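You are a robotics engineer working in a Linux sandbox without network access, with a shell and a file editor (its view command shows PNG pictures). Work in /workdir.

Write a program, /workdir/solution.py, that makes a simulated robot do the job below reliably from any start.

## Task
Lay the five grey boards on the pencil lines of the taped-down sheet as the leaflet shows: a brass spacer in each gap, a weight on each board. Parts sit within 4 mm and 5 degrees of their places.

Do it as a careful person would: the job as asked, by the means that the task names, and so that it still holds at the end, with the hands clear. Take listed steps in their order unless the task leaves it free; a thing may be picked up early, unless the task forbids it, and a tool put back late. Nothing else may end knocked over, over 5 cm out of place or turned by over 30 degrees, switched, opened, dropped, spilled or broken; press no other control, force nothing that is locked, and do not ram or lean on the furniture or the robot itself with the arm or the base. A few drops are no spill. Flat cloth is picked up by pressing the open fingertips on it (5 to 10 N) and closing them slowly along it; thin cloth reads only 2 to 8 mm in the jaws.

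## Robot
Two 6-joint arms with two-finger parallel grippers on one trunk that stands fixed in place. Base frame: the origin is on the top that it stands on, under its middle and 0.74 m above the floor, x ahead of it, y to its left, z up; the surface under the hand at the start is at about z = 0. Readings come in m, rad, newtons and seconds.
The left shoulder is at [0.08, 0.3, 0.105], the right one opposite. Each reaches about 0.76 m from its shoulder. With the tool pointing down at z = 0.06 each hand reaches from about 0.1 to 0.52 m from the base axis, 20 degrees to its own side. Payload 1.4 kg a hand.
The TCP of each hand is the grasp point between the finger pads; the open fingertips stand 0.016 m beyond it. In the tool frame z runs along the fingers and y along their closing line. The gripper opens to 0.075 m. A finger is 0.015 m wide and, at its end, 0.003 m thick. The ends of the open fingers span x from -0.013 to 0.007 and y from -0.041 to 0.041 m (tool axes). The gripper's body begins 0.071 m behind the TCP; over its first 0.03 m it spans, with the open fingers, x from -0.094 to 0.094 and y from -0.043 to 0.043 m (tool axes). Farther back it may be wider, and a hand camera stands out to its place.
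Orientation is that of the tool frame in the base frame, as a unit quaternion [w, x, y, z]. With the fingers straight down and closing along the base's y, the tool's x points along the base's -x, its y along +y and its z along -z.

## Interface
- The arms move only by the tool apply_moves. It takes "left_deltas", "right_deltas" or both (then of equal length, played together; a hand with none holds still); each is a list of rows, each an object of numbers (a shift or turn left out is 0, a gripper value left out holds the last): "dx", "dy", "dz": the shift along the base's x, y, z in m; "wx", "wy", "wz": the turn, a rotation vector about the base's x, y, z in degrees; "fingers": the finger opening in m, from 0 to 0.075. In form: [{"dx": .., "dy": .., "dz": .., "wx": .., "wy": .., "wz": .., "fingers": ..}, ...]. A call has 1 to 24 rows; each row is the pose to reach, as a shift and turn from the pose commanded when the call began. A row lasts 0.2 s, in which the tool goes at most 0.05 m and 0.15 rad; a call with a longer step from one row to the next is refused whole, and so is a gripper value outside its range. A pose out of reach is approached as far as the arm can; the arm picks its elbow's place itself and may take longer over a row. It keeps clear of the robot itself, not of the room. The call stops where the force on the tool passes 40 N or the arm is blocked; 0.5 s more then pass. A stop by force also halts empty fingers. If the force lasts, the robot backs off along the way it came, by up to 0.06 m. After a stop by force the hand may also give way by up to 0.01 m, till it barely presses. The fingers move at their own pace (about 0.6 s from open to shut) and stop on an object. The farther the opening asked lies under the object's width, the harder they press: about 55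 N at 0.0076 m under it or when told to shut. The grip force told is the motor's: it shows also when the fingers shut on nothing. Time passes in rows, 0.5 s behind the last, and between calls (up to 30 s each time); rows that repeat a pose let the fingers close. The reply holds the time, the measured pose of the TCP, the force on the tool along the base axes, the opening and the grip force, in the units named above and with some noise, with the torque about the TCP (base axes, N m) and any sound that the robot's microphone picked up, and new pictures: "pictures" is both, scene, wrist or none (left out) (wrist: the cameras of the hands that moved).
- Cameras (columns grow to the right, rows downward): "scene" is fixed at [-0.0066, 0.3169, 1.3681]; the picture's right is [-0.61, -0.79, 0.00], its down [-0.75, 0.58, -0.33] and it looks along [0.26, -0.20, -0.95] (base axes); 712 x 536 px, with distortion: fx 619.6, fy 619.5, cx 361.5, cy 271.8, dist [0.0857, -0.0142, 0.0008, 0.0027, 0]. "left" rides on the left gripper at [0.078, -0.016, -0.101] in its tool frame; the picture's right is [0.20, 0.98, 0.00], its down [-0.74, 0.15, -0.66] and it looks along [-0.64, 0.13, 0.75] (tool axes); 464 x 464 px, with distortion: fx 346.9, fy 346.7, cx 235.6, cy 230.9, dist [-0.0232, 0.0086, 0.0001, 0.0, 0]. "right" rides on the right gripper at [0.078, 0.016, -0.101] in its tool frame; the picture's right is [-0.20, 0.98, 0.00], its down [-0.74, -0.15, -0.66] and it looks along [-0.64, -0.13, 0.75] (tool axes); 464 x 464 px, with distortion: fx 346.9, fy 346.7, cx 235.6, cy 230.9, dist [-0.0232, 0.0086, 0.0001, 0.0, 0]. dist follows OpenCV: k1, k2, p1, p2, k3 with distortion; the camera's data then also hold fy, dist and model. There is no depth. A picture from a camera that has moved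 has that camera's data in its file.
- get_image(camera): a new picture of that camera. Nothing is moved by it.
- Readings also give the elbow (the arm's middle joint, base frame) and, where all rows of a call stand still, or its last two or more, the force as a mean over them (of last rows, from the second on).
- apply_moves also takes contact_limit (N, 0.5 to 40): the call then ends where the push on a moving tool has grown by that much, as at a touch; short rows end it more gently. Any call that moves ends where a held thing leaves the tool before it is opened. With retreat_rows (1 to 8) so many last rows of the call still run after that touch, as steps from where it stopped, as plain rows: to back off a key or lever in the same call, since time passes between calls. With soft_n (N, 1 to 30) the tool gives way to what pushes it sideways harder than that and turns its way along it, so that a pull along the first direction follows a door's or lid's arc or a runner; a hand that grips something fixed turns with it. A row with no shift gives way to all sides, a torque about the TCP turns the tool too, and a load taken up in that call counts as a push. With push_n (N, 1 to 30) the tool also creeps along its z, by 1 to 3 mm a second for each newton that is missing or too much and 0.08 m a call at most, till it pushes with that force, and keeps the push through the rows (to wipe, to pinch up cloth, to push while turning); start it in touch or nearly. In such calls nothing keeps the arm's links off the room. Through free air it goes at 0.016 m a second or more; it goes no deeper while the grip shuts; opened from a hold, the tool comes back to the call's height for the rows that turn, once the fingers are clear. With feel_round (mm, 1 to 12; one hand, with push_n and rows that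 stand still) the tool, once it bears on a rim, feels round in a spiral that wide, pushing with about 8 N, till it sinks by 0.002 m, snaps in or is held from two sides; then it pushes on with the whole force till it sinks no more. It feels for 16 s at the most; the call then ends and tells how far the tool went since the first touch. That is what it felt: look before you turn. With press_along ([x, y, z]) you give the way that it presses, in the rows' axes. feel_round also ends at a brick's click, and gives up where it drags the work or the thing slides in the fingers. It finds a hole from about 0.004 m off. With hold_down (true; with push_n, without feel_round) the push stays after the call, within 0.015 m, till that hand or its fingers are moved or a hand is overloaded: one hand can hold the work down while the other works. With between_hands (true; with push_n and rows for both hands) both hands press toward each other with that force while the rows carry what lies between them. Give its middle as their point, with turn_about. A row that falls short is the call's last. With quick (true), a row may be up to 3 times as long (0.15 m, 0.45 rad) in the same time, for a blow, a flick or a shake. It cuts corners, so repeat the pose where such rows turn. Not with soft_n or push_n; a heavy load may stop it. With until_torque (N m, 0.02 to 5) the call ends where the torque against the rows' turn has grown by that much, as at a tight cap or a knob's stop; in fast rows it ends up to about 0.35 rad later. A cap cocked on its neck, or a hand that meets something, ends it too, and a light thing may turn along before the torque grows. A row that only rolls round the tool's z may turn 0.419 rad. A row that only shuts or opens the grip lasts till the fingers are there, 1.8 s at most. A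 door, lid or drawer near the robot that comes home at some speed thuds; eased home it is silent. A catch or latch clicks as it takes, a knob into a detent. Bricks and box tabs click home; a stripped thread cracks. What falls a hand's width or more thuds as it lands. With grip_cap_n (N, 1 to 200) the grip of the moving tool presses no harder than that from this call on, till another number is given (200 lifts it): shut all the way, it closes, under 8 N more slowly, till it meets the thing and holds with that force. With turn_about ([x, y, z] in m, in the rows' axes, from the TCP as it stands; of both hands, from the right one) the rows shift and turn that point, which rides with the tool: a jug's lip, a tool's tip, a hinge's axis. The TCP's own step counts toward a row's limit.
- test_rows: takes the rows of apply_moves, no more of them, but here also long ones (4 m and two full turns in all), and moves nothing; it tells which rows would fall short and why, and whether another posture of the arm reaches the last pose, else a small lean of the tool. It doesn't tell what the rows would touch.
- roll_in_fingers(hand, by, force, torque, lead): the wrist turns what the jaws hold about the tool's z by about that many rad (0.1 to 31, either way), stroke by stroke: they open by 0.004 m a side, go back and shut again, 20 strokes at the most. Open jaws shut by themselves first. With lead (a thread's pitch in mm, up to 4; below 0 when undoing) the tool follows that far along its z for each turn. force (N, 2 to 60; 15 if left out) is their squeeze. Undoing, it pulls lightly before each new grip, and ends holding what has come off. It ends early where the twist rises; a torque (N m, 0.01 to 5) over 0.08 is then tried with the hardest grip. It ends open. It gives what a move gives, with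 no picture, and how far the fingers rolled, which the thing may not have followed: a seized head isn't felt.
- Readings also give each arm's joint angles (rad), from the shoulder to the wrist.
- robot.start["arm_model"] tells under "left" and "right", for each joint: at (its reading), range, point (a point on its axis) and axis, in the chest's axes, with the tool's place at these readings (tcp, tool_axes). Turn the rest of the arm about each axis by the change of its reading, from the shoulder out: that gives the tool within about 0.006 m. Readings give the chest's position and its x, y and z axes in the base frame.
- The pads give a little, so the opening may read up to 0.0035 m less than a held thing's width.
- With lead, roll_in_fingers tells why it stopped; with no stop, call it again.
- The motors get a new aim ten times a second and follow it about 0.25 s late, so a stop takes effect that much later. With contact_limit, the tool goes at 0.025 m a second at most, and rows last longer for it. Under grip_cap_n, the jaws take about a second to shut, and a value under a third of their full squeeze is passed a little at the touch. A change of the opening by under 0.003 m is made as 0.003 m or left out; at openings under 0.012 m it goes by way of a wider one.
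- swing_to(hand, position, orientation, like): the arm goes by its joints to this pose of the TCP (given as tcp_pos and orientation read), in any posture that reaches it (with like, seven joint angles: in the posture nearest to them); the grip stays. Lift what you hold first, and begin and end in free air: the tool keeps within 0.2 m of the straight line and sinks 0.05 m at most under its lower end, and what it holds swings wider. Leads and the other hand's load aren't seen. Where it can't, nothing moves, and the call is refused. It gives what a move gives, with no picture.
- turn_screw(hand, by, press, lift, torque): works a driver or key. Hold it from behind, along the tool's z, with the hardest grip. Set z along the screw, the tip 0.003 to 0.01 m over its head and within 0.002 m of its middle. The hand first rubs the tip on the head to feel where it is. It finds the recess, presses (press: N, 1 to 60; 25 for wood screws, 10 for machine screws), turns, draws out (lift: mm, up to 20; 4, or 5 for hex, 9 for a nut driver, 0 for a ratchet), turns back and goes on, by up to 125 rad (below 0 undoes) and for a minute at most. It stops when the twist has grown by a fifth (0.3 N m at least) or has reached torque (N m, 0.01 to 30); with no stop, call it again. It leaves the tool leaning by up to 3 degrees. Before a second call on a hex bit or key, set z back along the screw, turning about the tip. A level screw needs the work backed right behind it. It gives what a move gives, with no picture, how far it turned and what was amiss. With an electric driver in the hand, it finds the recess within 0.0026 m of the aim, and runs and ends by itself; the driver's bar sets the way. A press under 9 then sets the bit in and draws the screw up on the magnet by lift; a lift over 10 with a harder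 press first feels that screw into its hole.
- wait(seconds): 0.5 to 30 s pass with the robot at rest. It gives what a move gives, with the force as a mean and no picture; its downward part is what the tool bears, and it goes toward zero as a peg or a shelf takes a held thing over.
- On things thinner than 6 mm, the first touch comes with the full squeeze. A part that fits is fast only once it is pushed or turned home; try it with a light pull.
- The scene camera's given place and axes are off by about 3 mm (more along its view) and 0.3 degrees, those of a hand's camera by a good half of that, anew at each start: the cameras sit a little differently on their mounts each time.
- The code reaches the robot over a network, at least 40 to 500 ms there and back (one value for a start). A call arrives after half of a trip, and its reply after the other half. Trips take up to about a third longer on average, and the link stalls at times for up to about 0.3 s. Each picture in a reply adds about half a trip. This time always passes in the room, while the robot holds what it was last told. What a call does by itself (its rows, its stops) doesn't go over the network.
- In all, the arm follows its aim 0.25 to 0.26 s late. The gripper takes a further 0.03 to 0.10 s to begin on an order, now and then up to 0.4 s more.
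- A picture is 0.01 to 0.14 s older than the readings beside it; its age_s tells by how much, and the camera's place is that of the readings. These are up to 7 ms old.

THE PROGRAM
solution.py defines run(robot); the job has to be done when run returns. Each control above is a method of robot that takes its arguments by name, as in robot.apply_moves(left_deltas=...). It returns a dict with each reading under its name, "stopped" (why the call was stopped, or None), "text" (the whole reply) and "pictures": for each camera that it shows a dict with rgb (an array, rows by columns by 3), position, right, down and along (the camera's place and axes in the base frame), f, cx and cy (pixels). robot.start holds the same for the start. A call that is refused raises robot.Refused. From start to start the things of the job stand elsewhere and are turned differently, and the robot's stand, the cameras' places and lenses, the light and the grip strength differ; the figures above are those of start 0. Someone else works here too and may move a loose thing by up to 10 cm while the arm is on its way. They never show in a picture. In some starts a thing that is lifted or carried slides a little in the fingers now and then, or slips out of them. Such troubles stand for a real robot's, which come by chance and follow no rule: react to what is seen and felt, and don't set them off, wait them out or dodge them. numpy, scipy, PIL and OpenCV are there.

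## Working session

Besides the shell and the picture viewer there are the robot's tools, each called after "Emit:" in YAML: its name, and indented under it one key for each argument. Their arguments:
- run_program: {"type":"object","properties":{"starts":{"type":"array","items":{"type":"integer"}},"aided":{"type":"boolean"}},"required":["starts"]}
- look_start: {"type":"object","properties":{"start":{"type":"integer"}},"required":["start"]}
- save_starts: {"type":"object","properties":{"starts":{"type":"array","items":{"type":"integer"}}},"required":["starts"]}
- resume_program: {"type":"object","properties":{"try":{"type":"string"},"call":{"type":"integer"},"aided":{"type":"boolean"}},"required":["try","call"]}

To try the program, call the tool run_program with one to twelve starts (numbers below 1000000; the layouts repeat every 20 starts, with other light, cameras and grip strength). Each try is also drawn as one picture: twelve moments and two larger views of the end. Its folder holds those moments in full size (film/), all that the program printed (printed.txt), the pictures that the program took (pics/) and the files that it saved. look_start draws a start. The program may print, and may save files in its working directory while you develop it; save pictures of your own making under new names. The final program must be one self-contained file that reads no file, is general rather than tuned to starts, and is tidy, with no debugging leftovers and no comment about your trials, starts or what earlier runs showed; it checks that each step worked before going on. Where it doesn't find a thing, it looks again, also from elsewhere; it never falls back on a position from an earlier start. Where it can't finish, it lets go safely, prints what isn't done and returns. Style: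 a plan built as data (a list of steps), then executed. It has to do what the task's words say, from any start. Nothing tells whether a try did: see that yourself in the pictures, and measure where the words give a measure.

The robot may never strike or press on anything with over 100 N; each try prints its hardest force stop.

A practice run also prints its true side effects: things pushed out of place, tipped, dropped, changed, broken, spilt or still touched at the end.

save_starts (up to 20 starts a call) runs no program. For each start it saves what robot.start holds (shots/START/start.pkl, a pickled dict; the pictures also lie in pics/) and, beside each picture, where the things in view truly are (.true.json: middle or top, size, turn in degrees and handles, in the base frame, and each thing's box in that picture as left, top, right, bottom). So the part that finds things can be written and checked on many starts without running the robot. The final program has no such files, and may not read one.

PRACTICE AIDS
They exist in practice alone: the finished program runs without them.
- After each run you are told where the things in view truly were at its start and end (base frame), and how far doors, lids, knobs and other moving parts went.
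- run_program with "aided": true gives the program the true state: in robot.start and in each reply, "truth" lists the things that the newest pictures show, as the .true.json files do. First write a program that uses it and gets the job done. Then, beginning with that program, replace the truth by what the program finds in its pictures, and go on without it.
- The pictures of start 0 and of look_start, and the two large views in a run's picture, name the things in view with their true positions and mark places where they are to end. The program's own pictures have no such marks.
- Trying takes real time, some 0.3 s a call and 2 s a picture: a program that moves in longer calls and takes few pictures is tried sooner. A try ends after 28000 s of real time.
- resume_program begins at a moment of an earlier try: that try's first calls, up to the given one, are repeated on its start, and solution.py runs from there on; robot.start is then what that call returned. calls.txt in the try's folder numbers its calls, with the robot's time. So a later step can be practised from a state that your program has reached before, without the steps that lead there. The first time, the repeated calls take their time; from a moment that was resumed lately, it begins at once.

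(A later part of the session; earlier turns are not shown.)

```bash
cd /workdir && cat src/p5_things.py
```

```text
# ---------------------------------------------------------------- the things

@dataclass(eq=False)
class Kind:
    """A sort of thing: its shape, and the poses in which it may rest over a spot of the table."""
    name: str
    solids: list
    mass: float
    rests: list
    symmetries: np.ndarray

    @property
    def stuff(self):
        return self.solids[0].stuff

    @cached_property
    def core(self):
        """Points well inside the parts that are made of the thing's main stuff."""
        shares = grid(*[np.linspace(-0.4, 0.4, n) for n in (4, 3, 2)])
        return np.vstack([
            shares * solid.size * ([0.75, 0.75, 1] if solid.round else 1) + solid.corners.mean(0)
            for solid in self.solids if solid.stuff == self.stuff])


@dataclass(eq=False)
class Thing:
    """`measured`: seen closely since it was last touched; `laid`: and found to lie well."""
    kind: Kind
    pose: np.ndarray
    laid: bool = False
    measured: bool = False

    @property
    def middle(self):
        return carried(self.pose, self.kind.core.mean(0))

    @property
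    def flat(self):
        return self.kind.stuff == "card" and abs(self.pose[2, 2]) > 0.95

    def hulls(self, frame=np.eye(4)):
        return [carried(frame @ self.pose, solid.corners) for solid in self.kind.solids]


def resting(solids, rotation, height=0.0):
    """The pose in which a turned shape stands over the origin."""
    corners = np.vstack([solid.corners for solid in solids]) @ rotation.T
    middle = solids[0].corners.mean(0) @ rotation.T
    return pose(rotation, [-middle[0], -middle[1], height - corners[:, 2].min()])


def board_kind(name, x, y, rests):
    solids = [Solid((x, y, BOARD), -BOARD / 2, stuff="card")]
    return Kind(name, solids, 0.02, [resting(solids, *rest) for rest in rests],
                pose(turn(np.pi * np.array([0 * X, X, Y, Z]))))


def weight_kind(name, diameter, mass):
    solids = [Solid((diameter, diameter, 0.0256), 0, True, "iron", 0.7 * MM),
              Solid((0.0177, 0.0177, 0.0089), 0.0346, True, "brass", 0.5 * MM),
              Solid((0.01, 0.01, 0.009), 0.0256, True)]
    return Kind(name, solids, mass, [resting(solids, about(X, tilt * DEG)) for tilt in (0, 90)],
                pose(about(Z, np.arange(0, 360, 10) * DEG)))


def spacer_kind():
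    solids = [Solid((0.0257, 0.0113, 0.0187), 0.004, stuff="brass", bevel=1.2 * MM),
              Solid((0.07, 0.0218, 0.0023), 0.002, stuff="brass", bevel=0.8 * MM),
              Solid((0.07, 0.0054, 0.002), 0, stuff="brass")]
    leans = [0 * X, 0.5 * X, 0.3 * Y, 105 * DEG * X]
    return Kind("spacer", solids, 0.08, [resting(solids, turn(lean)) for lean in leans],
                pose(about(Z, np.array([0, np.pi]))))


FLAT, HOLDER_HEIGHT = np.eye(3), 0.025
FLOOR = board_kind("floor board", *FLOOR_SIZE, [(about(X, 90 * DEG), 0.006), (FLAT, 0)])
LONG_WALL = board_kind("long wall", FLOOR_SIZE[0], WALL_HEIGHT, [(FLAT, 0.02), (FLAT, 0)])
SHORT_WALL = board_kind("short wall", FLOOR_SIZE[1], WALL_HEIGHT, [(FLAT, 0.02), (FLAT, 0)])
LARGE_WEIGHT = weight_kind("large weight", 0.0515, 0.43)
SMALL_WEIGHT = weight_kind("small weight", 0.0294, 0.16)
SPACER = spacer_kind()
WALLS = [LONG_WALL, SHORT_WALL]
FAMILIES = [[LARGE_WEIGHT, SMALL_WEIGHT], [SPACER], WALLS, [FLOOR]]


def by_face(kind, frame):
    """Whether a thing is known by one face alone: lying boards are, as their rims are dim."""
    return kind.stuff == "card" and abs(frame[2, 2]) > 0.3


def outline(view, kind, frame, spacing=5.0):
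    """Points on a thing's outline in a view: for each stuff the points and outward normals."""
    rims, found = [], {}
    for solid in kind.solids:
        corners = solid.kernel
        if by_face(kind, frame):
            corners = corners[4:] if (view.place - frame[:3, 3]) @ frame[:3, 2] > 0 else corners[:4]
        corners = carried(frame, corners)
        pixels = view.project(corners)
        order = cv2.convexHull(pixels.astype(np.float32), returnPoints=False).ravel()
        order = np.r_[order, order[0]]
        sides = np.diff(pixels[order], axis=0)
        rims.append((solid, corners[order], pixels[order], unit(sides)[:, ::-1] * [1, -1],
                     np.r_[0, np.cumsum(length(sides))]))
    lowest = HOLDER_HEIGHT if kind is FLOOR and not by_face(kind, frame) else -np.inf
    for solid, corners, pixels, normals, run in (rim for rim in rims if rim[0].stuff):
        stations = np.linspace(0, run[-1], int(np.clip(run[-1] / spacing, 16, 90)), endpoint=False)
        stations += stations[1] / 2
        normals = normals[np.clip(np.searchsorted(run, stations) - 1, 0, len(normals) - 1)]
        points = np.stack([np.interp(stations, run, column) for column in corners.T], -1)
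        points += solid.bevel * normals @ view.camera[:3, :2].T
        spots, shown = view.project(points), points[:, 2] > lowest
        for other, _, rim, outward, _ in rims:
            if other is not solid and other.stuff != "iron":
                beyond = ((spots[:, None] - rim[:-1]) * outward).sum(-1).max(1)
                shown &= beyond > view.pixels_for(other.bevel, frame[:3, 3]) - 0.1
        found.setdefault(solid.stuff, []).append(np.c_[points, normals][shown])
    return {stuff: np.vstack(rows) for stuff, rows in found.items()}


def seek_edges(view, stuff, pixels, normals, reach, innermost):
    """How far out along the normals a stuff ends, whether it does, and where that can be seen."""
    offsets = np.arange(-reach - 4, reach + 4.1, 0.5 if reach < 5 else 1.0)
    scan = pixels[:, None] + offsets[:, None] * normals[:, None]
    span, rows = round(3 / (offsets[1] - offsets[0])), np.arange(len(pixels))
    free = ndimage.minimum_filter1d(view.on(view.free, scan), span + 1, axis=1)
    inside = np.cumsum(view.on(view.stuff[stuff], scan), axis=1) / span
    fall = np.zeros(inside.shape)
    fall[:, span:-span] = 2 * inside[:, span:-span] - inside[:, :-2 * span] - inside[:, 2 * span:]
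    best = (fall * free - 0.4 * np.abs(offsets) / (reach + 4)).argmax(1)
    found, seen = (fall * free)[rows, best] > 0.45, free[:, len(offsets) // 2]
    if reach >= 5:
        return offsets[best] + 0.5, found, seen
    along = normals[:, None, ::-1] * [1, -1]
    colours = np.mean([sample(view.smooth, scan + k * along) for k in (-1.2, 0, 1.2)], axis=0)
    change = length(ndimage.gaussian_filter1d(colours, 1.2, axis=1, order=1, mode="nearest"))
    change *= np.abs(offsets - offsets[best, None]) < (5 if innermost else 3)
    if innermost:
        crest = (change >= ndimage.maximum_filter1d(change, 3, axis=1)) & (change > 0.013)
        best, found = crest.argmax(1), found & crest.any(1)
    else:
        best = change.argmax(1)
    best = np.clip(best, 1, len(offsets) - 2)
    before, top, after = (change[rows, best + k] for k in (-1, 0, 1))
    fine = np.clip(0.5 * (after - before) / (2 * top - before - after + 1e-9), -1, 1)
    return offsets[best] + 0.5 * fine, found, seen


def outline_misses(view, kind, frame, reach, pivot):
    """For a thing's outline in a view: slopes, misses in pixels, found and seen."""
    parts = []
    for stuff, rows in outline(view, kind, frame).items():
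        points, normals = rows[:, :3], rows[:, 3:]
        edges = seek_edges(view, stuff, view.project(points), normals, reach, by_face(kind, frame))
        parts.append((view.slopes(points, normals, pivot), *edges))
    return [np.concatenate(column) for column in zip(*parts)]


def trusted(misses, found, reach):
    """Weights for misses that were sought so many pixels far; large ones count little."""
    scale = max(0.4 * reach, 0.8)
    return found / (1 + (misses / scale) ** 2) ** 2 / scale ** 2 / 2


def fit(thing, views, spread, reach=0.012, pivot=None):
    """Where a thing's outline fits views best, and the share of it that they bear out.

    It is sought up to `reach` away, and each view may be shifted by about its doubt.
    """
    start = shift(thing.pose[:3, 3] if pivot is None else pivot)
    body = inverse(start) @ thing.pose

    def misses_in(frame, radius, offsets):
        for view, offset in zip(views, np.reshape(offsets, (-1, 3))):
            pixels, moved = max(view.pixels_for(radius, frame[:3, 3]), 2.0), shift(offset) @ frame
            misses = outline_misses(view, thing.kind, moved @ body, round(pixels), moved[:3, 3])
            yield pixels, *misses

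    def measure(frame, radius, *offsets):
        parts = []
        for own, result in zip(np.eye(len(views)), misses_in(frame, radius, offsets)):
            pixels, slopes, misses, found, _ = result
            parts.append((np.hstack([slopes, np.kron(own, slopes[:, 3:])]), misses,
                          trusted(misses, found, pixels)))
        return [np.concatenate(column) for column in zip(*parts)]

    radii = [reach * share for share in (1, 1, 0.7, 0.5, 0.3, 0.2, 0.1)] + [0, 0]
    doubts = np.repeat([view.doubt for view in views], 3)
    frame, offsets = refine(start, measure, np.r_[spread, doubts], radii)
    borne, in_sight = 0, 0.1
    for view, (_, _, misses, found, seen) in zip(views, misses_in(frame, 0, offsets)):
        scale = 0.9 + view.pixels_for(0.5 * MM, frame[:3, 3])
        borne += (found * seen * np.exp(-(misses / scale) ** 2 / 2)).mean()
        in_sight += seen.mean()
    return frame @ body, borne / in_sight


def rest_spread(kind, height=0.004):
    """How far a thing that was roughly found may be turned and shifted."""
    tilt = 0.3 if kind is SPACER else 0.03
    return np.array([tilt, tilt, 0.3, 0.02, 0.02, height])


def unblocked(room, views, thing):
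    """The views without what covers a thing, or would merge with it from behind."""
    def hinders(view, other):
        if other.flat or thing.flat:
            return not other.flat
        nearer = length(other.middle - view.place) < length(thing.middle - view.place)
        return nearer or other.kind.stuff in [solid.stuff for solid in thing.kind.solids]

    others = [other for other in room.things if other is not thing]
    return [view.past([other for other in others if hinders(view, other)]) for view in views]


def best_views(room, views, thing, count=3):
    """The nearest views that show most of a thing."""
    core = carried(thing.pose, thing.kind.core)
    views = unblocked(room, [view for view in views if view.shows(core).mean() > 0.4], thing)
    views.sort(key=lambda view: -view.shows(core).mean() / length(view.place - thing.middle))
    return [view for view in views[:count] if view.shows(core).mean() > 0.4]


def covered(views, kind, points):
    """The share of some points on which a view shows a kind's stuff, summed over views."""
    return sum(view.shows(points, view.stuff[kind.stuff]).mean(-1) for view in views)


def likest(family, frame, views):
    """The thing of a family that fits best about a pose, and how well; in doubt a wall is short."""
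    fits = [(*fit(Thing(kind, frame), views, rest_spread(kind)), kind) for kind in family]
    frame, borne, kind = max(fits, key=lambda entry: entry[1] - 0.05 * (entry[2] is LONG_WALL))
    return Thing(kind, frame), borne


def identify(room, family, spot, views):
    """The thing of a family that best explains the views near a spot, and how well it does."""
    span = 0.012 if family[0].stuff != "card" else 0.036
    base = spot * [1, 1, 0] + room.ground(spot) * Z
    shifts = pose(place=base + grid(*[np.linspace(-span, span, 7)] * 2, [0]))
    yaws = pose(about(Z, np.arange(0, 360, 15) * DEG))
    tries = []
    for kind in family:
        rests = kind.rests[1:] if kind.stuff == "card" and base[2] else kind.rests
        for rank, rest in enumerate(rests):
            turns = yaws[:1 if kind.solids[0].round else 12] if rest[2, 2] > 0.999 else yaws
            frames = shifts[:, None] @ turns @ rest
            shares = covered(views, kind, carried(frames, kind.core))
            shares -= length(frames[..., :2, 3] - spot[:2])
            if kind.stuff == "card":
                shares -= 0.7 * covered(views, kind, carried(frames, 1.5 * kind.core))
            for column in np.argsort(-shares.max(0))[:2]:
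                guess = Thing(kind, frames[shares[:, column].argmax(), column])
                frame, borne = fit(guess, views, rest_spread(kind))
                tries.append((frame, borne - 0.03 * (rank > 0)))
    return likest(family, max(tries, key=lambda entry: entry[1])[0], views)


def detect(room, family, views, spots):
    """Add to the room the things of a family that views show near some spots."""
    kind = family[0]
    xs, ys = (np.arange(column.min() - 0.04, column.max() + 0.04, 0.004) for column in spots.T[:2])
    points = grid(xs, ys, [0]).reshape(len(xs), len(ys), 3)
    wanted = KDTree(spots).query(points)[0] < 0.045
    points[..., 2] = room.ground(points) + carried(kind.rests[0], kind.core.mean(0))[2]
    votes, voters = np.zeros(points.shape[:2]), np.full(points.shape[:2], 3.0)
    for view in views:
        view = view.past([thing for thing in room.things
                          if thing.kind.stuff == kind.stuff or not thing.flat])
        pixels = view.project(points)
        say = view.on(view.free, pixels) / length(points - view.place) ** 2
        votes += say * view.on(view.stuff[kind.stuff], pixels)
        voters += say
    votes = wanted * ndimage.gaussian_filter(votes / voters, 3 if kind.stuff == "card" else 1.2)
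    for _ in range(16):
        peak = np.unravel_index(votes.argmax(), votes.shape)
        if votes[peak] < 0.3:
            break
        spot = points[peak]
        votes[length(points - spot) < (0.045 if kind.stuff == "card" else 0.022)] = 0
        near = [view for view in views if view.shows(spot, view.stuff[kind.stuff])]
        near = best_views(room, near, Thing(kind, shift(spot * [1, 1, 0]) @ kind.rests[0]))
        if not near:
            continue
        thing, borne = identify(room, family, spot, near)
        on_table = carried(inverse(room.sheet), thing.middle)[1] < TABLE_LEFT
        sure = borne > (0.6 if kind.stuff == "card" else 0.52)
        if sure and on_table and not any(overlap(thing, other) for other in room.things):
            room.things.append(thing)
            for solid in thing.kind.solids:
                votes[solid.distance(carried(inverse(thing.pose), points)) < 0.012] = 0


def overlap(thing, other):
    """Whether two things are too much in one place to be both there."""
    core = carried(inverse(other.pose) @ thing.pose, thing.kind.core)
    away = np.min([solid.distance(core) for solid in other.kind.solids], axis=0)
    return (away < (0.008 if thing.kind.stuff == other.kind.stuff else 0)).mean() > 0.3


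def take_stock(room, views, spots):
    """Bring the room's things up to date with views of the region round some spots.

    A laid part that seems to have moved is only marked, to be measured closely.
    """
    for thing in list(room.things):
        near = best_views(room, views, thing)
        if not near or length(spots - thing.middle * [1, 1, 0]).min() > 0.04:
            continue
        frame, borne = fit(thing, near, rest_spread(thing.kind, 0.002) / 2, 0.008)
        if thing.laid:
            corners = thing.kind.solids[0].corners * (not thing.kind.solids[0].round)
            moved = length((carried(frame, corners) - carried(thing.pose, corners))[:, :2]).max()
            thing.laid = thing.measured = borne > 0.45 and moved < 1.8 * MM
        elif borne < 0.5 or (thing.kind in WALLS
                             and likest(WALLS, frame, near)[0].kind is not thing.kind):
            room.things.remove(thing)
        else:
            thing.pose, thing.measured = frame, False
    for family in 2 * FAMILIES:  # what is found at first explains what hides the rest
        detect(room, family, views, spots)
    for thing in room.things:
        local = carried(inverse(thing.pose), room.unseen)
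        room.clear_away(thing.kind.solids[0].distance(local) < 0.035)
    for view in views:
        carve(room, view)


def carve(room, view):
    """Mark as free the space through which a view shows the table or something low on it."""
    parts = view.stuff["wood"] | view.stuff["brass"] | view.stuff["iron"]
    parts = ndimage.binary_dilation(parts, iterations=3)
    hulls = [carried(room.sheet, rectangle(MAT, MAT))]
    hulls += [hull for thing in room.things for hull in thing.hulls() if hull[:, 2].max() < 0.06]
    low = view.stuff["table"] | parts | view.shadow(hulls, 4)
    low = (cv2.medianBlur(low.astype(np.uint8), 3) > 0) & view.free
    cells = room.unseen
    inside = view.on(ndimage.distance_transform_edt(low), view.project(cells))
    room.clear_away(inside > view.pixels_for(0.005 + view.doubt, cells))
```

```bash
cd /workdir && cat src/p8_handle.py src/p9_job.py
```

```text
# ---------------------------------------------------------------- handling things

SQUEEZE = {LARGE_WEIGHT: 40, SMALL_WEIGHT: 30, SPACER: 30, FLOOR: 20, LONG_WALL: 10, SHORT_WALL: 10}
PRESS = 2 * MM  # the arm gives by about a millimetre for each newton
SHUT = 0.8 * MM  # fingers that read less than this hold nothing
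RUN_UP, PAD_GIVE = 0.006, 0.4 * MM
HOLD_SPREAD = np.array([1.5 * DEG, 4 * DEG, 1 * DEG, 1.5 * MM, 0.5 * MM, 1.5 * MM])


def above_ground(room, tool, width, least):
    """The tool pose, raised as far as needed to keep the fingertips so high over the ground."""
    tips = fingertips(tool, width)
    return shift(0, 0, max((room.ground(tips) + least - tips[:, 2]).max(), 0)) @ tool


def standoff(arm, tool):
    """The pose from which the fingers come in: as far back along them as the arm can go."""
    tools = tool @ shift(np.outer(np.linspace(-APPROACH, -0.014, 5), Z))
    return tools[np.argmax(arm.solve(tools)[1] > 0.01)]


def come_in(room, arm, tool, opening, aim):
    """Bring the open fingers in along a tool pose, and end with an aim at or below it."""
    travel(room, arm, arm.postures(standoff(arm, tool)), opening)
    arm.settle(tool @ shift(0, 0, -0.014), 2.5 * MM)
    arm.ease(line(arm.tool, aim, 0.003), shake=1.3, rest=4)
    if length(difference(tool, arm.tool)[3:]) > 0.007:
        raise Trouble(f"the {arm.name} fingers met something")


def into_gap(room, thing, tool, opening):
    """The tool pose, shifted sideways if a fingertip would else come down on another board."""
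    offsets = np.linspace(-0.007, 0.007, 29)
    tools = tool @ shift(np.outer(offsets, Y))
    faces = np.outer([-1, 1], opening / 2 + FINGER[0, 1:3]).ravel()
    tips = carried(tools, grid(FINGER[0, 3:], faces, FINGER[0, :1]))
    away = [board.kind.solids[0].distance(carried(inverse(board.pose), tips) * [1, 1, 0]).min(1)
            for board in room.things if board.flat or board is thing]
    return tools[(np.minimum(np.min(away, axis=0), 0.003) - 0.05 * np.abs(offsets)).argmax()]


def squared(held):
    """A pose in the tool frame, after the pads have turned and centred the thing between them."""
    axis = held[:3, np.abs(held[1, :3]).argmax()]
    normal = np.cross(axis, Y) * np.sign(axis[1])
    held = pose(about(unit(normal), np.arcsin(length(normal)))) @ held
    return shift(0, -held[1, 3], 0) @ held


def pick(room, move):
    """Take hold of a thing and lift it; tells False if, seen closely, it needs another grip."""
    arm, thing, grip = move.arm, move.thing, move.grip
    grasp = inverse(thing.pose) @ move.tool
    drift = locate(room, arm, thing, close_ups(room, arm, thing, move.tool))
    tool = thing.pose @ grasp
    if access(room, arm, tool[None], grip.opening, thing)[0] == np.inf:
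        return False
    tool = drift @ (into_gap(room, thing, tool, grip.opening) if thing.flat else tool)
    thing.measured = False
    come_in(room, arm, above_ground(room, tool, grip.opening, 0), grip.opening,
            above_ground(room, tool, grip.opening, -2 * MM))
    held = inverse(arm.tool) @ drift @ thing.pose
    arm.grip(0, grip_cap_n=SQUEEZE[thing.kind])
    if not max(0.5 * grip.width - 0.004, SHUT) < arm.width < 1.4 * grip.width + 0.004:
        raise Trouble(f"the fingers did not get hold of the {thing.kind.name}")
    arm.holding, arm.held = thing, squared(held)
    arm.ease(line(arm.tool, shift(0, 0, LIFT) @ arm.tool, 0.004), shake=1.0, rest=0)
    return True


def check_hold(room, arm, chance):
    """Measure how the thing sits in the fingers, for it may slide; gives the look's drift."""
    view, drift = sight(room, arm)
    kind, view = arm.holding.kind, unblocked(room, [view], arm.holding)[0]
    views = [view.but(camera=arm.mount(), doubt=0.05 * MM)]
    held, borne = fit(Thing(kind, arm.held), views, HOLD_SPREAD, 0.005, 0 * X)
    for _ in range(20 * (borne < 0.5)):
        slid = nudged(np.eye(4), chance.normal(0, 3 * HOLD_SPREAD) * [0, 1, 0, 1, 0, 1]) @ arm.held
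        other, better = fit(Thing(kind, slid), views, HOLD_SPREAD, 0.008, 0 * X)
        if better > max(borne + 0.1, 0.55):
            held, borne = other, better
    if borne > 0.35:
        arm.held, arm.holding.pose = held, arm.tool @ held
    return drift


def release_pose(room, arm, goal, exact):
    """The best tool pose in which to let go of the held thing."""
    thing = arm.holding
    frames, extra = set_downs(thing.kind, goal, exact)
    tools = frames[:, None] @ thing.kind.symmetries @ inverse(arm.held)
    costs = access(room, arm, tools, release_opening(thing.kind, arm.width), thing) + extra[:, None]
    nearness = 1 / (1 + 20 * length(goal[:3, 3] - thing.middle))
    costs += 2 * nearness * length(difference(tools, arm.tool)[..., :3])
    if costs.min() == np.inf:
        raise Trouble(f"the {thing.kind.name} cannot be set down as it is held")
    return tools[np.unravel_index(costs.argmin(), costs.shape)]


def put(room, arm, goal, exact, chance):
    """Set the held thing down and withdraw."""
    thing, drift = arm.holding, np.eye(4)
    travel(room, arm, raised(arm, arm.postures(release_pose(room, arm, goal, exact)), 0.035))
    if thing.kind is not FLOOR:
        drift = check_hold(room, arm, chance)
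    tool = release_pose(room, arm, goal, exact)
    if length(difference(tool, arm.tool)[:3]) > 15 * DEG:
        travel(room, arm, raised(arm, arm.postures(tool), 0.035))
    arm.settle(shift(0, 0, 0.009) @ drift @ above_ground(room, tool, arm.width, 0))
    if thing.kind is not FLOOR:
        drift = check_hold(room, arm, chance)
        tool = release_pose(room, arm, goal, exact)
    tool = drift @ above_ground(room, shift(0, 0, -1.5 * MM) @ tool, arm.width, 0.5 * MM)
    over = shift(0, 0, arm.tool[2, 3] - tool[2, 3]) @ tool
    arm.ease([over, over, *line(over, tool, 0.0015)], shake=1.3, rest=5)
    let_go(room, arm)
    thing.pose = goal if exact else inverse(drift) @ thing.pose


def let_go(room, arm):
    thing, arm.holding = arm.holding, None
    arm.relax()
    if thing.kind is FLOOR and abs(arm.tool[2, 1]) > 0.5:
        slip_out(room, arm)
    else:
        arm.grip(release_opening(thing.kind, arm.width + 0.001))
        arm.glide(standoff(arm, arm.tool), 0.006)


def slip_out(room, arm):
    """Lower the floor board's near edge on the lower finger, and draw that out from under it."""
    tool = arm.tool
    arm.glide(above_ground(room, tool, WIDEST, 2 * MM), fingers=WIDEST)
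    arm.grip(WIDEST)
    tips = fingertips(tool, WIDEST)
    tip, ahead = tips[tips[:, 2].argmin()], unit(tool[:3, 2] * [1, 1, 0])
    pitched = turned(tool, tip, about(np.cross(Z, ahead), np.array([20, 14, 8, 0]) * DEG))
    pitched = pitched[np.argmax(arm.solve(shift(0, 0, 0.02) @ pitched)[1] > 0.03)]
    pitched = above_ground(room, shift(0, 0, -0.02) @ pitched, WIDEST, 2 * MM)
    arm.glide(pitched)
    arm.glide(shift(-0.03 * ahead) @ pitched, 0.008)
    arm.glide(shift(-0.035 * ahead + 0.025 * Z) @ pitched)


def still_held(arm):
    """Whether the fingers, shut anew, still stop on something."""
    arm.grip(0)
    return arm.width > SHUT


def put_down_anywhere(room, arm):
    """Lower the held thing until it touches whatever is under it, and let go."""
    lowest = np.vstack(arm.holding.hulls())[:, 2].min()
    with suppress(Trouble):
        arm.glide(shift(0, 0, room.ground(arm.tool[:3, 3]) - lowest) @ arm.tool, contact_limit=15)
    let_go(room, arm)


def nearest_like(thing, goal):
    """Of the poses that look the same as the thing's, the one nearest to a goal."""
    frames = thing.pose @ thing.kind.symmetries
    return frames[length(difference(frames, goal)[:, :3]).argmin()]


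def best_push(room, arms, thing, goal, whim):
    """The arm, grip, edge and end pose of a push that helps a flat board to a goal, or None.

    A board that has little way to go but is askew is pushed past its goal, to be pushed back.
    """
    off = difference(inverse(goal) @ nearest_like(thing, goal), np.eye(4)) * [0, 0, 1, 1, 1, 0]
    thing.pose, yaw = goal @ nudged(np.eye(4), off), np.clip(-off[2], -0.4, 0.4)
    edges, pushes = np.array([X, Y, -X, -Y]), []
    beyond = edges @ about(Z, -off[2]) @ off[3:]
    ways = np.maximum(beyond, (0.2 * abs(yaw) + beyond) / 2)
    for outward, way in zip(edges, ways):
        if way < min(0.5 * ways.max() + 0.4 * MM, ways.max()):
            continue
        end = thing.pose @ pose(about(Z, yaw), -way * outward)
        grips = pushing_grips(thing.kind, outward)
        ends = np.array([thing.pose @ shift(RUN_UP * outward), end])
        tools = ends[:, None] @ [grip.tool for grip in grips]
        tips = fingertips(shift(0, 0, 1.5 * MM) @ tools[0], grips[0].opening)
        blocked = room.clearance(tips, thing).min(-1) < 0.5 * MM
        for arm in arms:
            costs = access(room, arm, tools, grips[0].opening, thing).sum(0) + whim(arm, grips)
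            costs += np.where(blocked, np.inf, [grip.cost for grip in grips])
            costs -= 40 * np.sqrt(way / MM)
            pushes.append((costs.min(), arm, grips[costs.argmin()], outward, end))
    cost, *how = min(pushes, key=lambda entry: entry[0])
    return how if cost < np.inf else None


def push(room, arm, thing, grip, outward, end):
    """Push a flat board by one edge with both fingertips."""
    drift = locate(room, arm, thing, close_ups(room, arm, thing, thing.pose @ grip.tool))
    start, thing.measured = drift @ thing.pose @ shift(RUN_UP * outward) @ grip.tool, False
    come_in(room, arm, start, grip.opening, shift(0, 0, -PRESS) @ start)
    ahead = -end[:3, :3] @ outward
    target = drift @ shift(PAD_GIVE * ahead) @ end @ grip.tool
    last, aim = shift(0, 0, -PRESS) @ start, shift(-MM * ahead - PRESS * Z) @ target
    for _ in range(6):
        arm.ease(line(last, aim, 0.002), shake=1.0, rest=4)
        rest = difference(target, arm.tool) * [0, 0, 1, 1, 1, 0]
        if rest[3:] @ ahead < 0.4 * MM:
            break
        last, aim = aim, nudged(aim, 0.8 * rest)
    arm.glide(shift(-0.004 * ahead + 0.003 * Z) @ arm.tool, 0.003)
    arm.glide(standoff(arm, arm.tool), 0.006)
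    thing.pose = end


# ---------------------------------------------------------------- the job

FAR, NEAR, LEFT, RIGHT = (1, 0), (-1, 0), (0, 1), (0, -1)
SIDES = {(0, 0): "middle", FAR: "far", NEAR: "near", LEFT: "left", RIGHT: "right"}


@dataclass(frozen=True)
class Lay:
    """Lay a part in the middle of the sheet, or on the side that `side` points to."""
    kind: Kind
    side: tuple = (0, 0)

    def __str__(self):
        return f"lay {self.kind.name} ({SIDES[self.side]})"


@dataclass(frozen=True)
class Look:
    """A step that moves no part; `way` names the method of Job that does it."""
    way: str
    what: str

    def __str__(self):
        return f"{self.way} {self.what}"


PLAN = [
    Look("find", "the sheet"),
    Look("calibrate", "the arms"),
    Look("survey", "the table"),
    Lay(FLOOR),
    Lay(LARGE_WEIGHT),
    Lay(LONG_WALL, RIGHT), Lay(LONG_WALL, LEFT),
    Lay(SHORT_WALL, FAR), Lay(SHORT_WALL, NEAR),
    Look("review", "the boards"),
    Lay(SPACER, FAR), Lay(SPACER, LEFT), Lay(SPACER, RIGHT), Lay(SPACER, NEAR),
    Look("review", "the spacers"),
    Lay(SMALL_WEIGHT, FAR), Lay(SMALL_WEIGHT, LEFT),
    Lay(SMALL_WEIGHT, RIGHT), Lay(SMALL_WEIGHT, NEAR),
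    Look("review", "the whole layout"),
]

TRIES = 14
EASE = 1.5 * MM  # the gaps are left this much wider than drawn, so that the spacers drop in


class Layout:
    """Where the parts belong on the sheet, and how well those that are there lie."""

    def __init__(self, sheet):
        self.sheet, self.parts = sheet, {}

    def keep_only(self, things):
        self.parts = {step: thing for step, thing in self.parts.items() if thing in things}

    def place(self, step):
        """A step's place as drawn; its y axis points away from the middle."""
        edge = np.abs(step.side) @ FLOOR_SIZE / 2
        wall = (edge + GAP + WALL_HEIGHT / 2, BOARD / 2)
        out, height = {FLOOR: (0, BOARD / 2), LARGE_WEIGHT: (0, BOARD), LONG_WALL: wall,
                       SHORT_WALL: wall, SPACER: (edge + GAP / 2, BOARD - 0.002),
                       SMALL_WEIGHT: (edge + GAP + 0.028, BOARD)}[step.kind]
        facing = about(Z, np.arctan2(-step.side[0], step.side[1]))
        return self.sheet @ pose(facing) @ shift(0, out, height)

    def gap(self, side):
        """Where the floor's edge and the wall's edge pass the two ends of a spacer's place."""
        place, edges = self.place(Lay(SPACER, side)), []
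        for step, sign in ((Lay(FLOOR), -1), (Lay(LONG_WALL if side[1] else SHORT_WALL, side), 1)):
            drawn = self.place(step)
            lies = nearest_like(self.parts[step], drawn) if step in self.parts else drawn
            ends = grid([-0.035, 0.035], [sign * GAP / 2], [0])
            edges.append(carried(inverse(place) @ lies @ inverse(drawn) @ place, ends)[:, 1])
        return np.array(edges)

    def goal(self, step):
        """A step's place, suited to where the boards before it have come to lie."""
        place = self.place(step)
        if step.kind in WALLS:
            ease = 0 if Lay(SPACER, step.side) in self.parts else EASE
            out = self.gap(step.side)[0].mean() + GAP / 2 + ease
            return place @ shift(0, np.clip(out, 0, 2 * MM), 0)
        if step.kind is SPACER:
            left, right = self.gap(step.side).mean(0)
            return place @ pose(about(Z, (right - left) / 0.07), [0, (left + right) / 2, 0])
        return place

    def offsets(self, step, frame):
        """How far a part is tilted, turned (degrees) and shifted along and out (mm) from a pose."""
        off = difference(inverse(frame) @ nearest_like(self.parts[step], frame), np.eye(4))
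        yaw = 0 if step.kind.stuff == "iron" else abs(off[2])
        return length(off[:2]) / DEG, yaw / DEG, abs(off[3]) / MM, abs(off[4]) / MM

    def miss(self, step):
        """The share of the allowed 4 mm and 5 degrees that a part uses up."""
        tilt, yaw, along, out = self.offsets(step, self.place(step))
        return max(np.hypot(along, out) / 4, yaw / 5, tilt / 8)

    def lies_well(self, step, leniency):
        """Whether a part lies well within its tolerance and leaves the next ones their room."""
        tilt, yaw, along, out = self.offsets(step, self.goal(step))
        if step.kind is FLOOR:
            fault = max(np.hypot(along, out) / 1.3, yaw / 0.9)
        elif step.kind.stuff == "card" and Lay(SPACER, step.side) not in self.parts:
            fault = max(along / 2, (out + 0.6 * yaw) / 1.3, tilt / 2)
        else:
            fault = 0
        return fault < 1 + leniency and self.miss(step) < 0.7 + 0.28 * leniency


class Job:
    def __init__(self, robot):
        self.robot, self.chance = robot, np.random.default_rng(0)
        self.arms = [Arm(robot, name) for name in ("left", "right")]
        self.room = self.layout = None
        self.arm = self.move = self.focus = None  # the arm, move and thing last worked with
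        self.looks, self.passed = set(), set()
        self.tries, self.failures = Counter(), Counter()

    def done(self, step):
        if isinstance(step, Look):
            return step in self.looks
        return self.layout and step in self.layout.parts and self.layout.parts[step].laid

    def execute(self, plan):
        """Work at the first step that is not done, again and again, until none is left."""
        upset = False
        while step := next((step for step in plan if not self.done(step)), None):
            if self.tries[step] > TRIES:
                raise Trouble(f"too many tries to {step}")
            try:
                if upset:
                    self.recover()
                    upset = False
                elif isinstance(step, Look):
                    getattr(self, step.way)()
                    self.looks.add(step)
                elif self.lay(step):
                    self.looks -= set(plan[plan.index(step):])
                    self.tries[step] += 1
            except MISHAPS as trouble:
                print(f"{step}: {trouble}")
                upset = True
                self.tries[step] += 1
            if self.layout:
                self.layout.keep_only(self.room.things)

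    # Getting ready.

    def find(self):
        """Draw both arms in, and find the sheet."""
        for arm in self.arms:
            rises = [raised(arm, arm.joints, rise) for rise in (0.03, 0.11) if arm.tool[2, 3] < 0.2]
            arm.follow([*rises, rest_posture(arm)])
        for scene, view in self.overviews():
            if (sheet := find_sheet(view)) is not None:
                self.room = Room(sheet, self.arms, paper_white([scene], sheet))
                self.layout = Layout(sheet)
                return
        raise Trouble("the sheet was not found")

    def calibrate(self):
        for arm in self.arms:
            if not arm.sight:
                calibrate(self.room, self.take(arm))

    def survey(self):
        search(self.room, self.arms, GRIPS, 1, self.chance)

    def overviews(self):
        """Scene views with the arms here and there, each with a view to seek the sheet in."""
        yield (scene_view(self.arms),) * 2
        for by_hand, arm, bearing in itertools.product((False, True), self.arms, (-40, -65)):
            arm.follow([rest_posture(arm, bearing * DEG)])
            scene = scene_view(self.arms)
            view = hand_view(arm) if by_hand else scene
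            arm.follow([rest_posture(arm)])
            yield scene, view

    def take(self, arm):
        """Make this the working arm; the other one gets out of its way."""
        for other in self.arms:
            if other is not arm:
                park(self.room, other)
        self.arm = arm
        return arm

    # Doing a step.

    def lay(self, step):
        """Do the next thing that a step needs; tells whether that was to move its part."""
        thing = self.layout.parts.get(step) or self.adopt(step)
        if thing and not thing.measured:
            self.measure(thing)
        elif thing and self.layout.lies_well(step, self.leniency(step)):
            thing.laid = True
            self.passed.add(step)
        else:
            self.advance(step)
            return True
        return False

    def leniency(self, step):
        """From 0 to 1: it grows with the tries, and once a part has been found to lie well."""
        return min(self.tries[step] / (TRIES - 2) + 0.3 * (step in self.passed), 1)

    def adopt(self, step):
        """Take a loose thing for a step's part if it lies near enough to be pushed or left."""
        place = self.layout.place(step)
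        for thing in self.loose(step.kind):
            off = difference(nearest_like(thing, place), place)
            near = length(off[3:]) < 0.012 and length(off[:3]) < 12 * DEG
            if near or thing.kind is FLOOR and thing.flat and self.room.ground(thing.middle):
                self.layout.parts[step] = thing
                return thing
        return None

    def advance(self, step):
        """Bring a part to its place or nearer to it."""
        def whim(arm, grips):
            return (self.chance.uniform(0, 3 * self.tries[step], len(grips))
                    + [10 * self.failures[step, arm, grip] for grip in grips])

        room, goal, parts = self.room, self.layout.goal(step), self.layout.parts
        self.focus = thing = parts.get(step)
        if thing and thing.flat and (how := best_push(room, self.arms, thing, goal, whim)):
            push(room, self.take(how[0]), thing, *how[1:])
            return
        things = [thing] if thing else self.loose(step.kind)
        self.focus = self.chance.choice(things)
        self.move = move = best_move(room, self.arms, things, goal, whim)
        self.focus = move.thing
        self.take(move.arm)
        parts.pop(step, None)
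        try:
            if pick(room, move):
                put(room, move.arm, move.goal, move.final, self.chance)
                if move.final:
                    parts[step] = move.thing
        except Trouble:
            self.failures[step, move.arm, move.grip] += 1
            raise

    def measure(self, thing):
        """Measure a part on the sheet closely, with the arm that has the better view."""
        self.focus = thing
        options = {arm: overlooks(self.room, arm, thing) for arm in self.arms}
        arm = min(self.arms, key=lambda arm: options[arm][0] + 3 * (arm is not self.arm))
        reach = 0.008 if len(self.layout.parts) > 1 else 0.03
        locate(self.room, self.take(arm), thing, options[arm][1], reach,
               0.002 if thing.kind is SPACER else 0.3 * MM)

    def loose(self, kind):
        """The unused things of a kind, those on the sheet first; if none is known it is sought."""
        for thoroughness in range(4):
            things = [thing for thing in self.room.things
                      if thing.kind is kind and thing not in self.layout.parts.values()]
            if things:
                return [thing for thing in things if self.room.ground(thing.middle)] or things
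            if thoroughness < 3:
                search(self.room, self.arms, [kind], thoroughness, self.chance)
        raise Trouble(f"no {kind.name} was found")

    def look_about(self, middle, radius):
        spots = grid(*[np.arange(-4, 5) * radius / 4] * 2, [0])
        spots = middle * [1, 1, 0] + spots[length(spots) < 1.05 * radius]
        look_round(self.room, self.arms, spots, np.full(len(spots), 1.8), (0.22, 0.28), self.chance)

    def review(self):
        """Look over all that is laid; what seems to have moved is no longer done."""
        self.look_about(self.room.sheet[:3, 3], 0.11)

    # When something goes wrong.

    def empty_hands(self):
        """Set down what a hand still holds, open the fingers and get them clear."""
        for arm in self.arms:
            if arm.holding and not still_held(arm):
                arm.holding = None
            if arm.holding:
                with suppress(*MISHAPS):
                    put(self.room, arm, self.move.goal, False, self.chance)
            if arm.holding:
                put_down_anywhere(self.room, arm)
            if arm.tool[2, 3] < 0.1:
                arm.relax()
                arm.grip(min(arm.width + 0.008, WIDEST))
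                with suppress(Trouble):
                    arm.follow([raised(arm, arm.joints, 0.04)])

    def recover(self):
        """Empty the hands, and look what has become of the thing last worked with."""
        self.empty_hands()
        if self.focus:
            self.look_about(self.focus.middle, 0.12)


def run(robot):
    job = Job(robot)
    try:
        job.execute(PLAN)
    except Trouble as trouble:
        print(f"Giving up: {trouble}.")
    with suppress(*MISHAPS):
        job.empty_hands()
    for arm in job.arms if job.room else ():
        with suppress(*MISHAPS):
            park(job.room, arm)
    left = [str(step) for step in PLAN if not job.done(step)]
    print("Not done: " + ", ".join(left) + "." if left else "All steps are done.")
```

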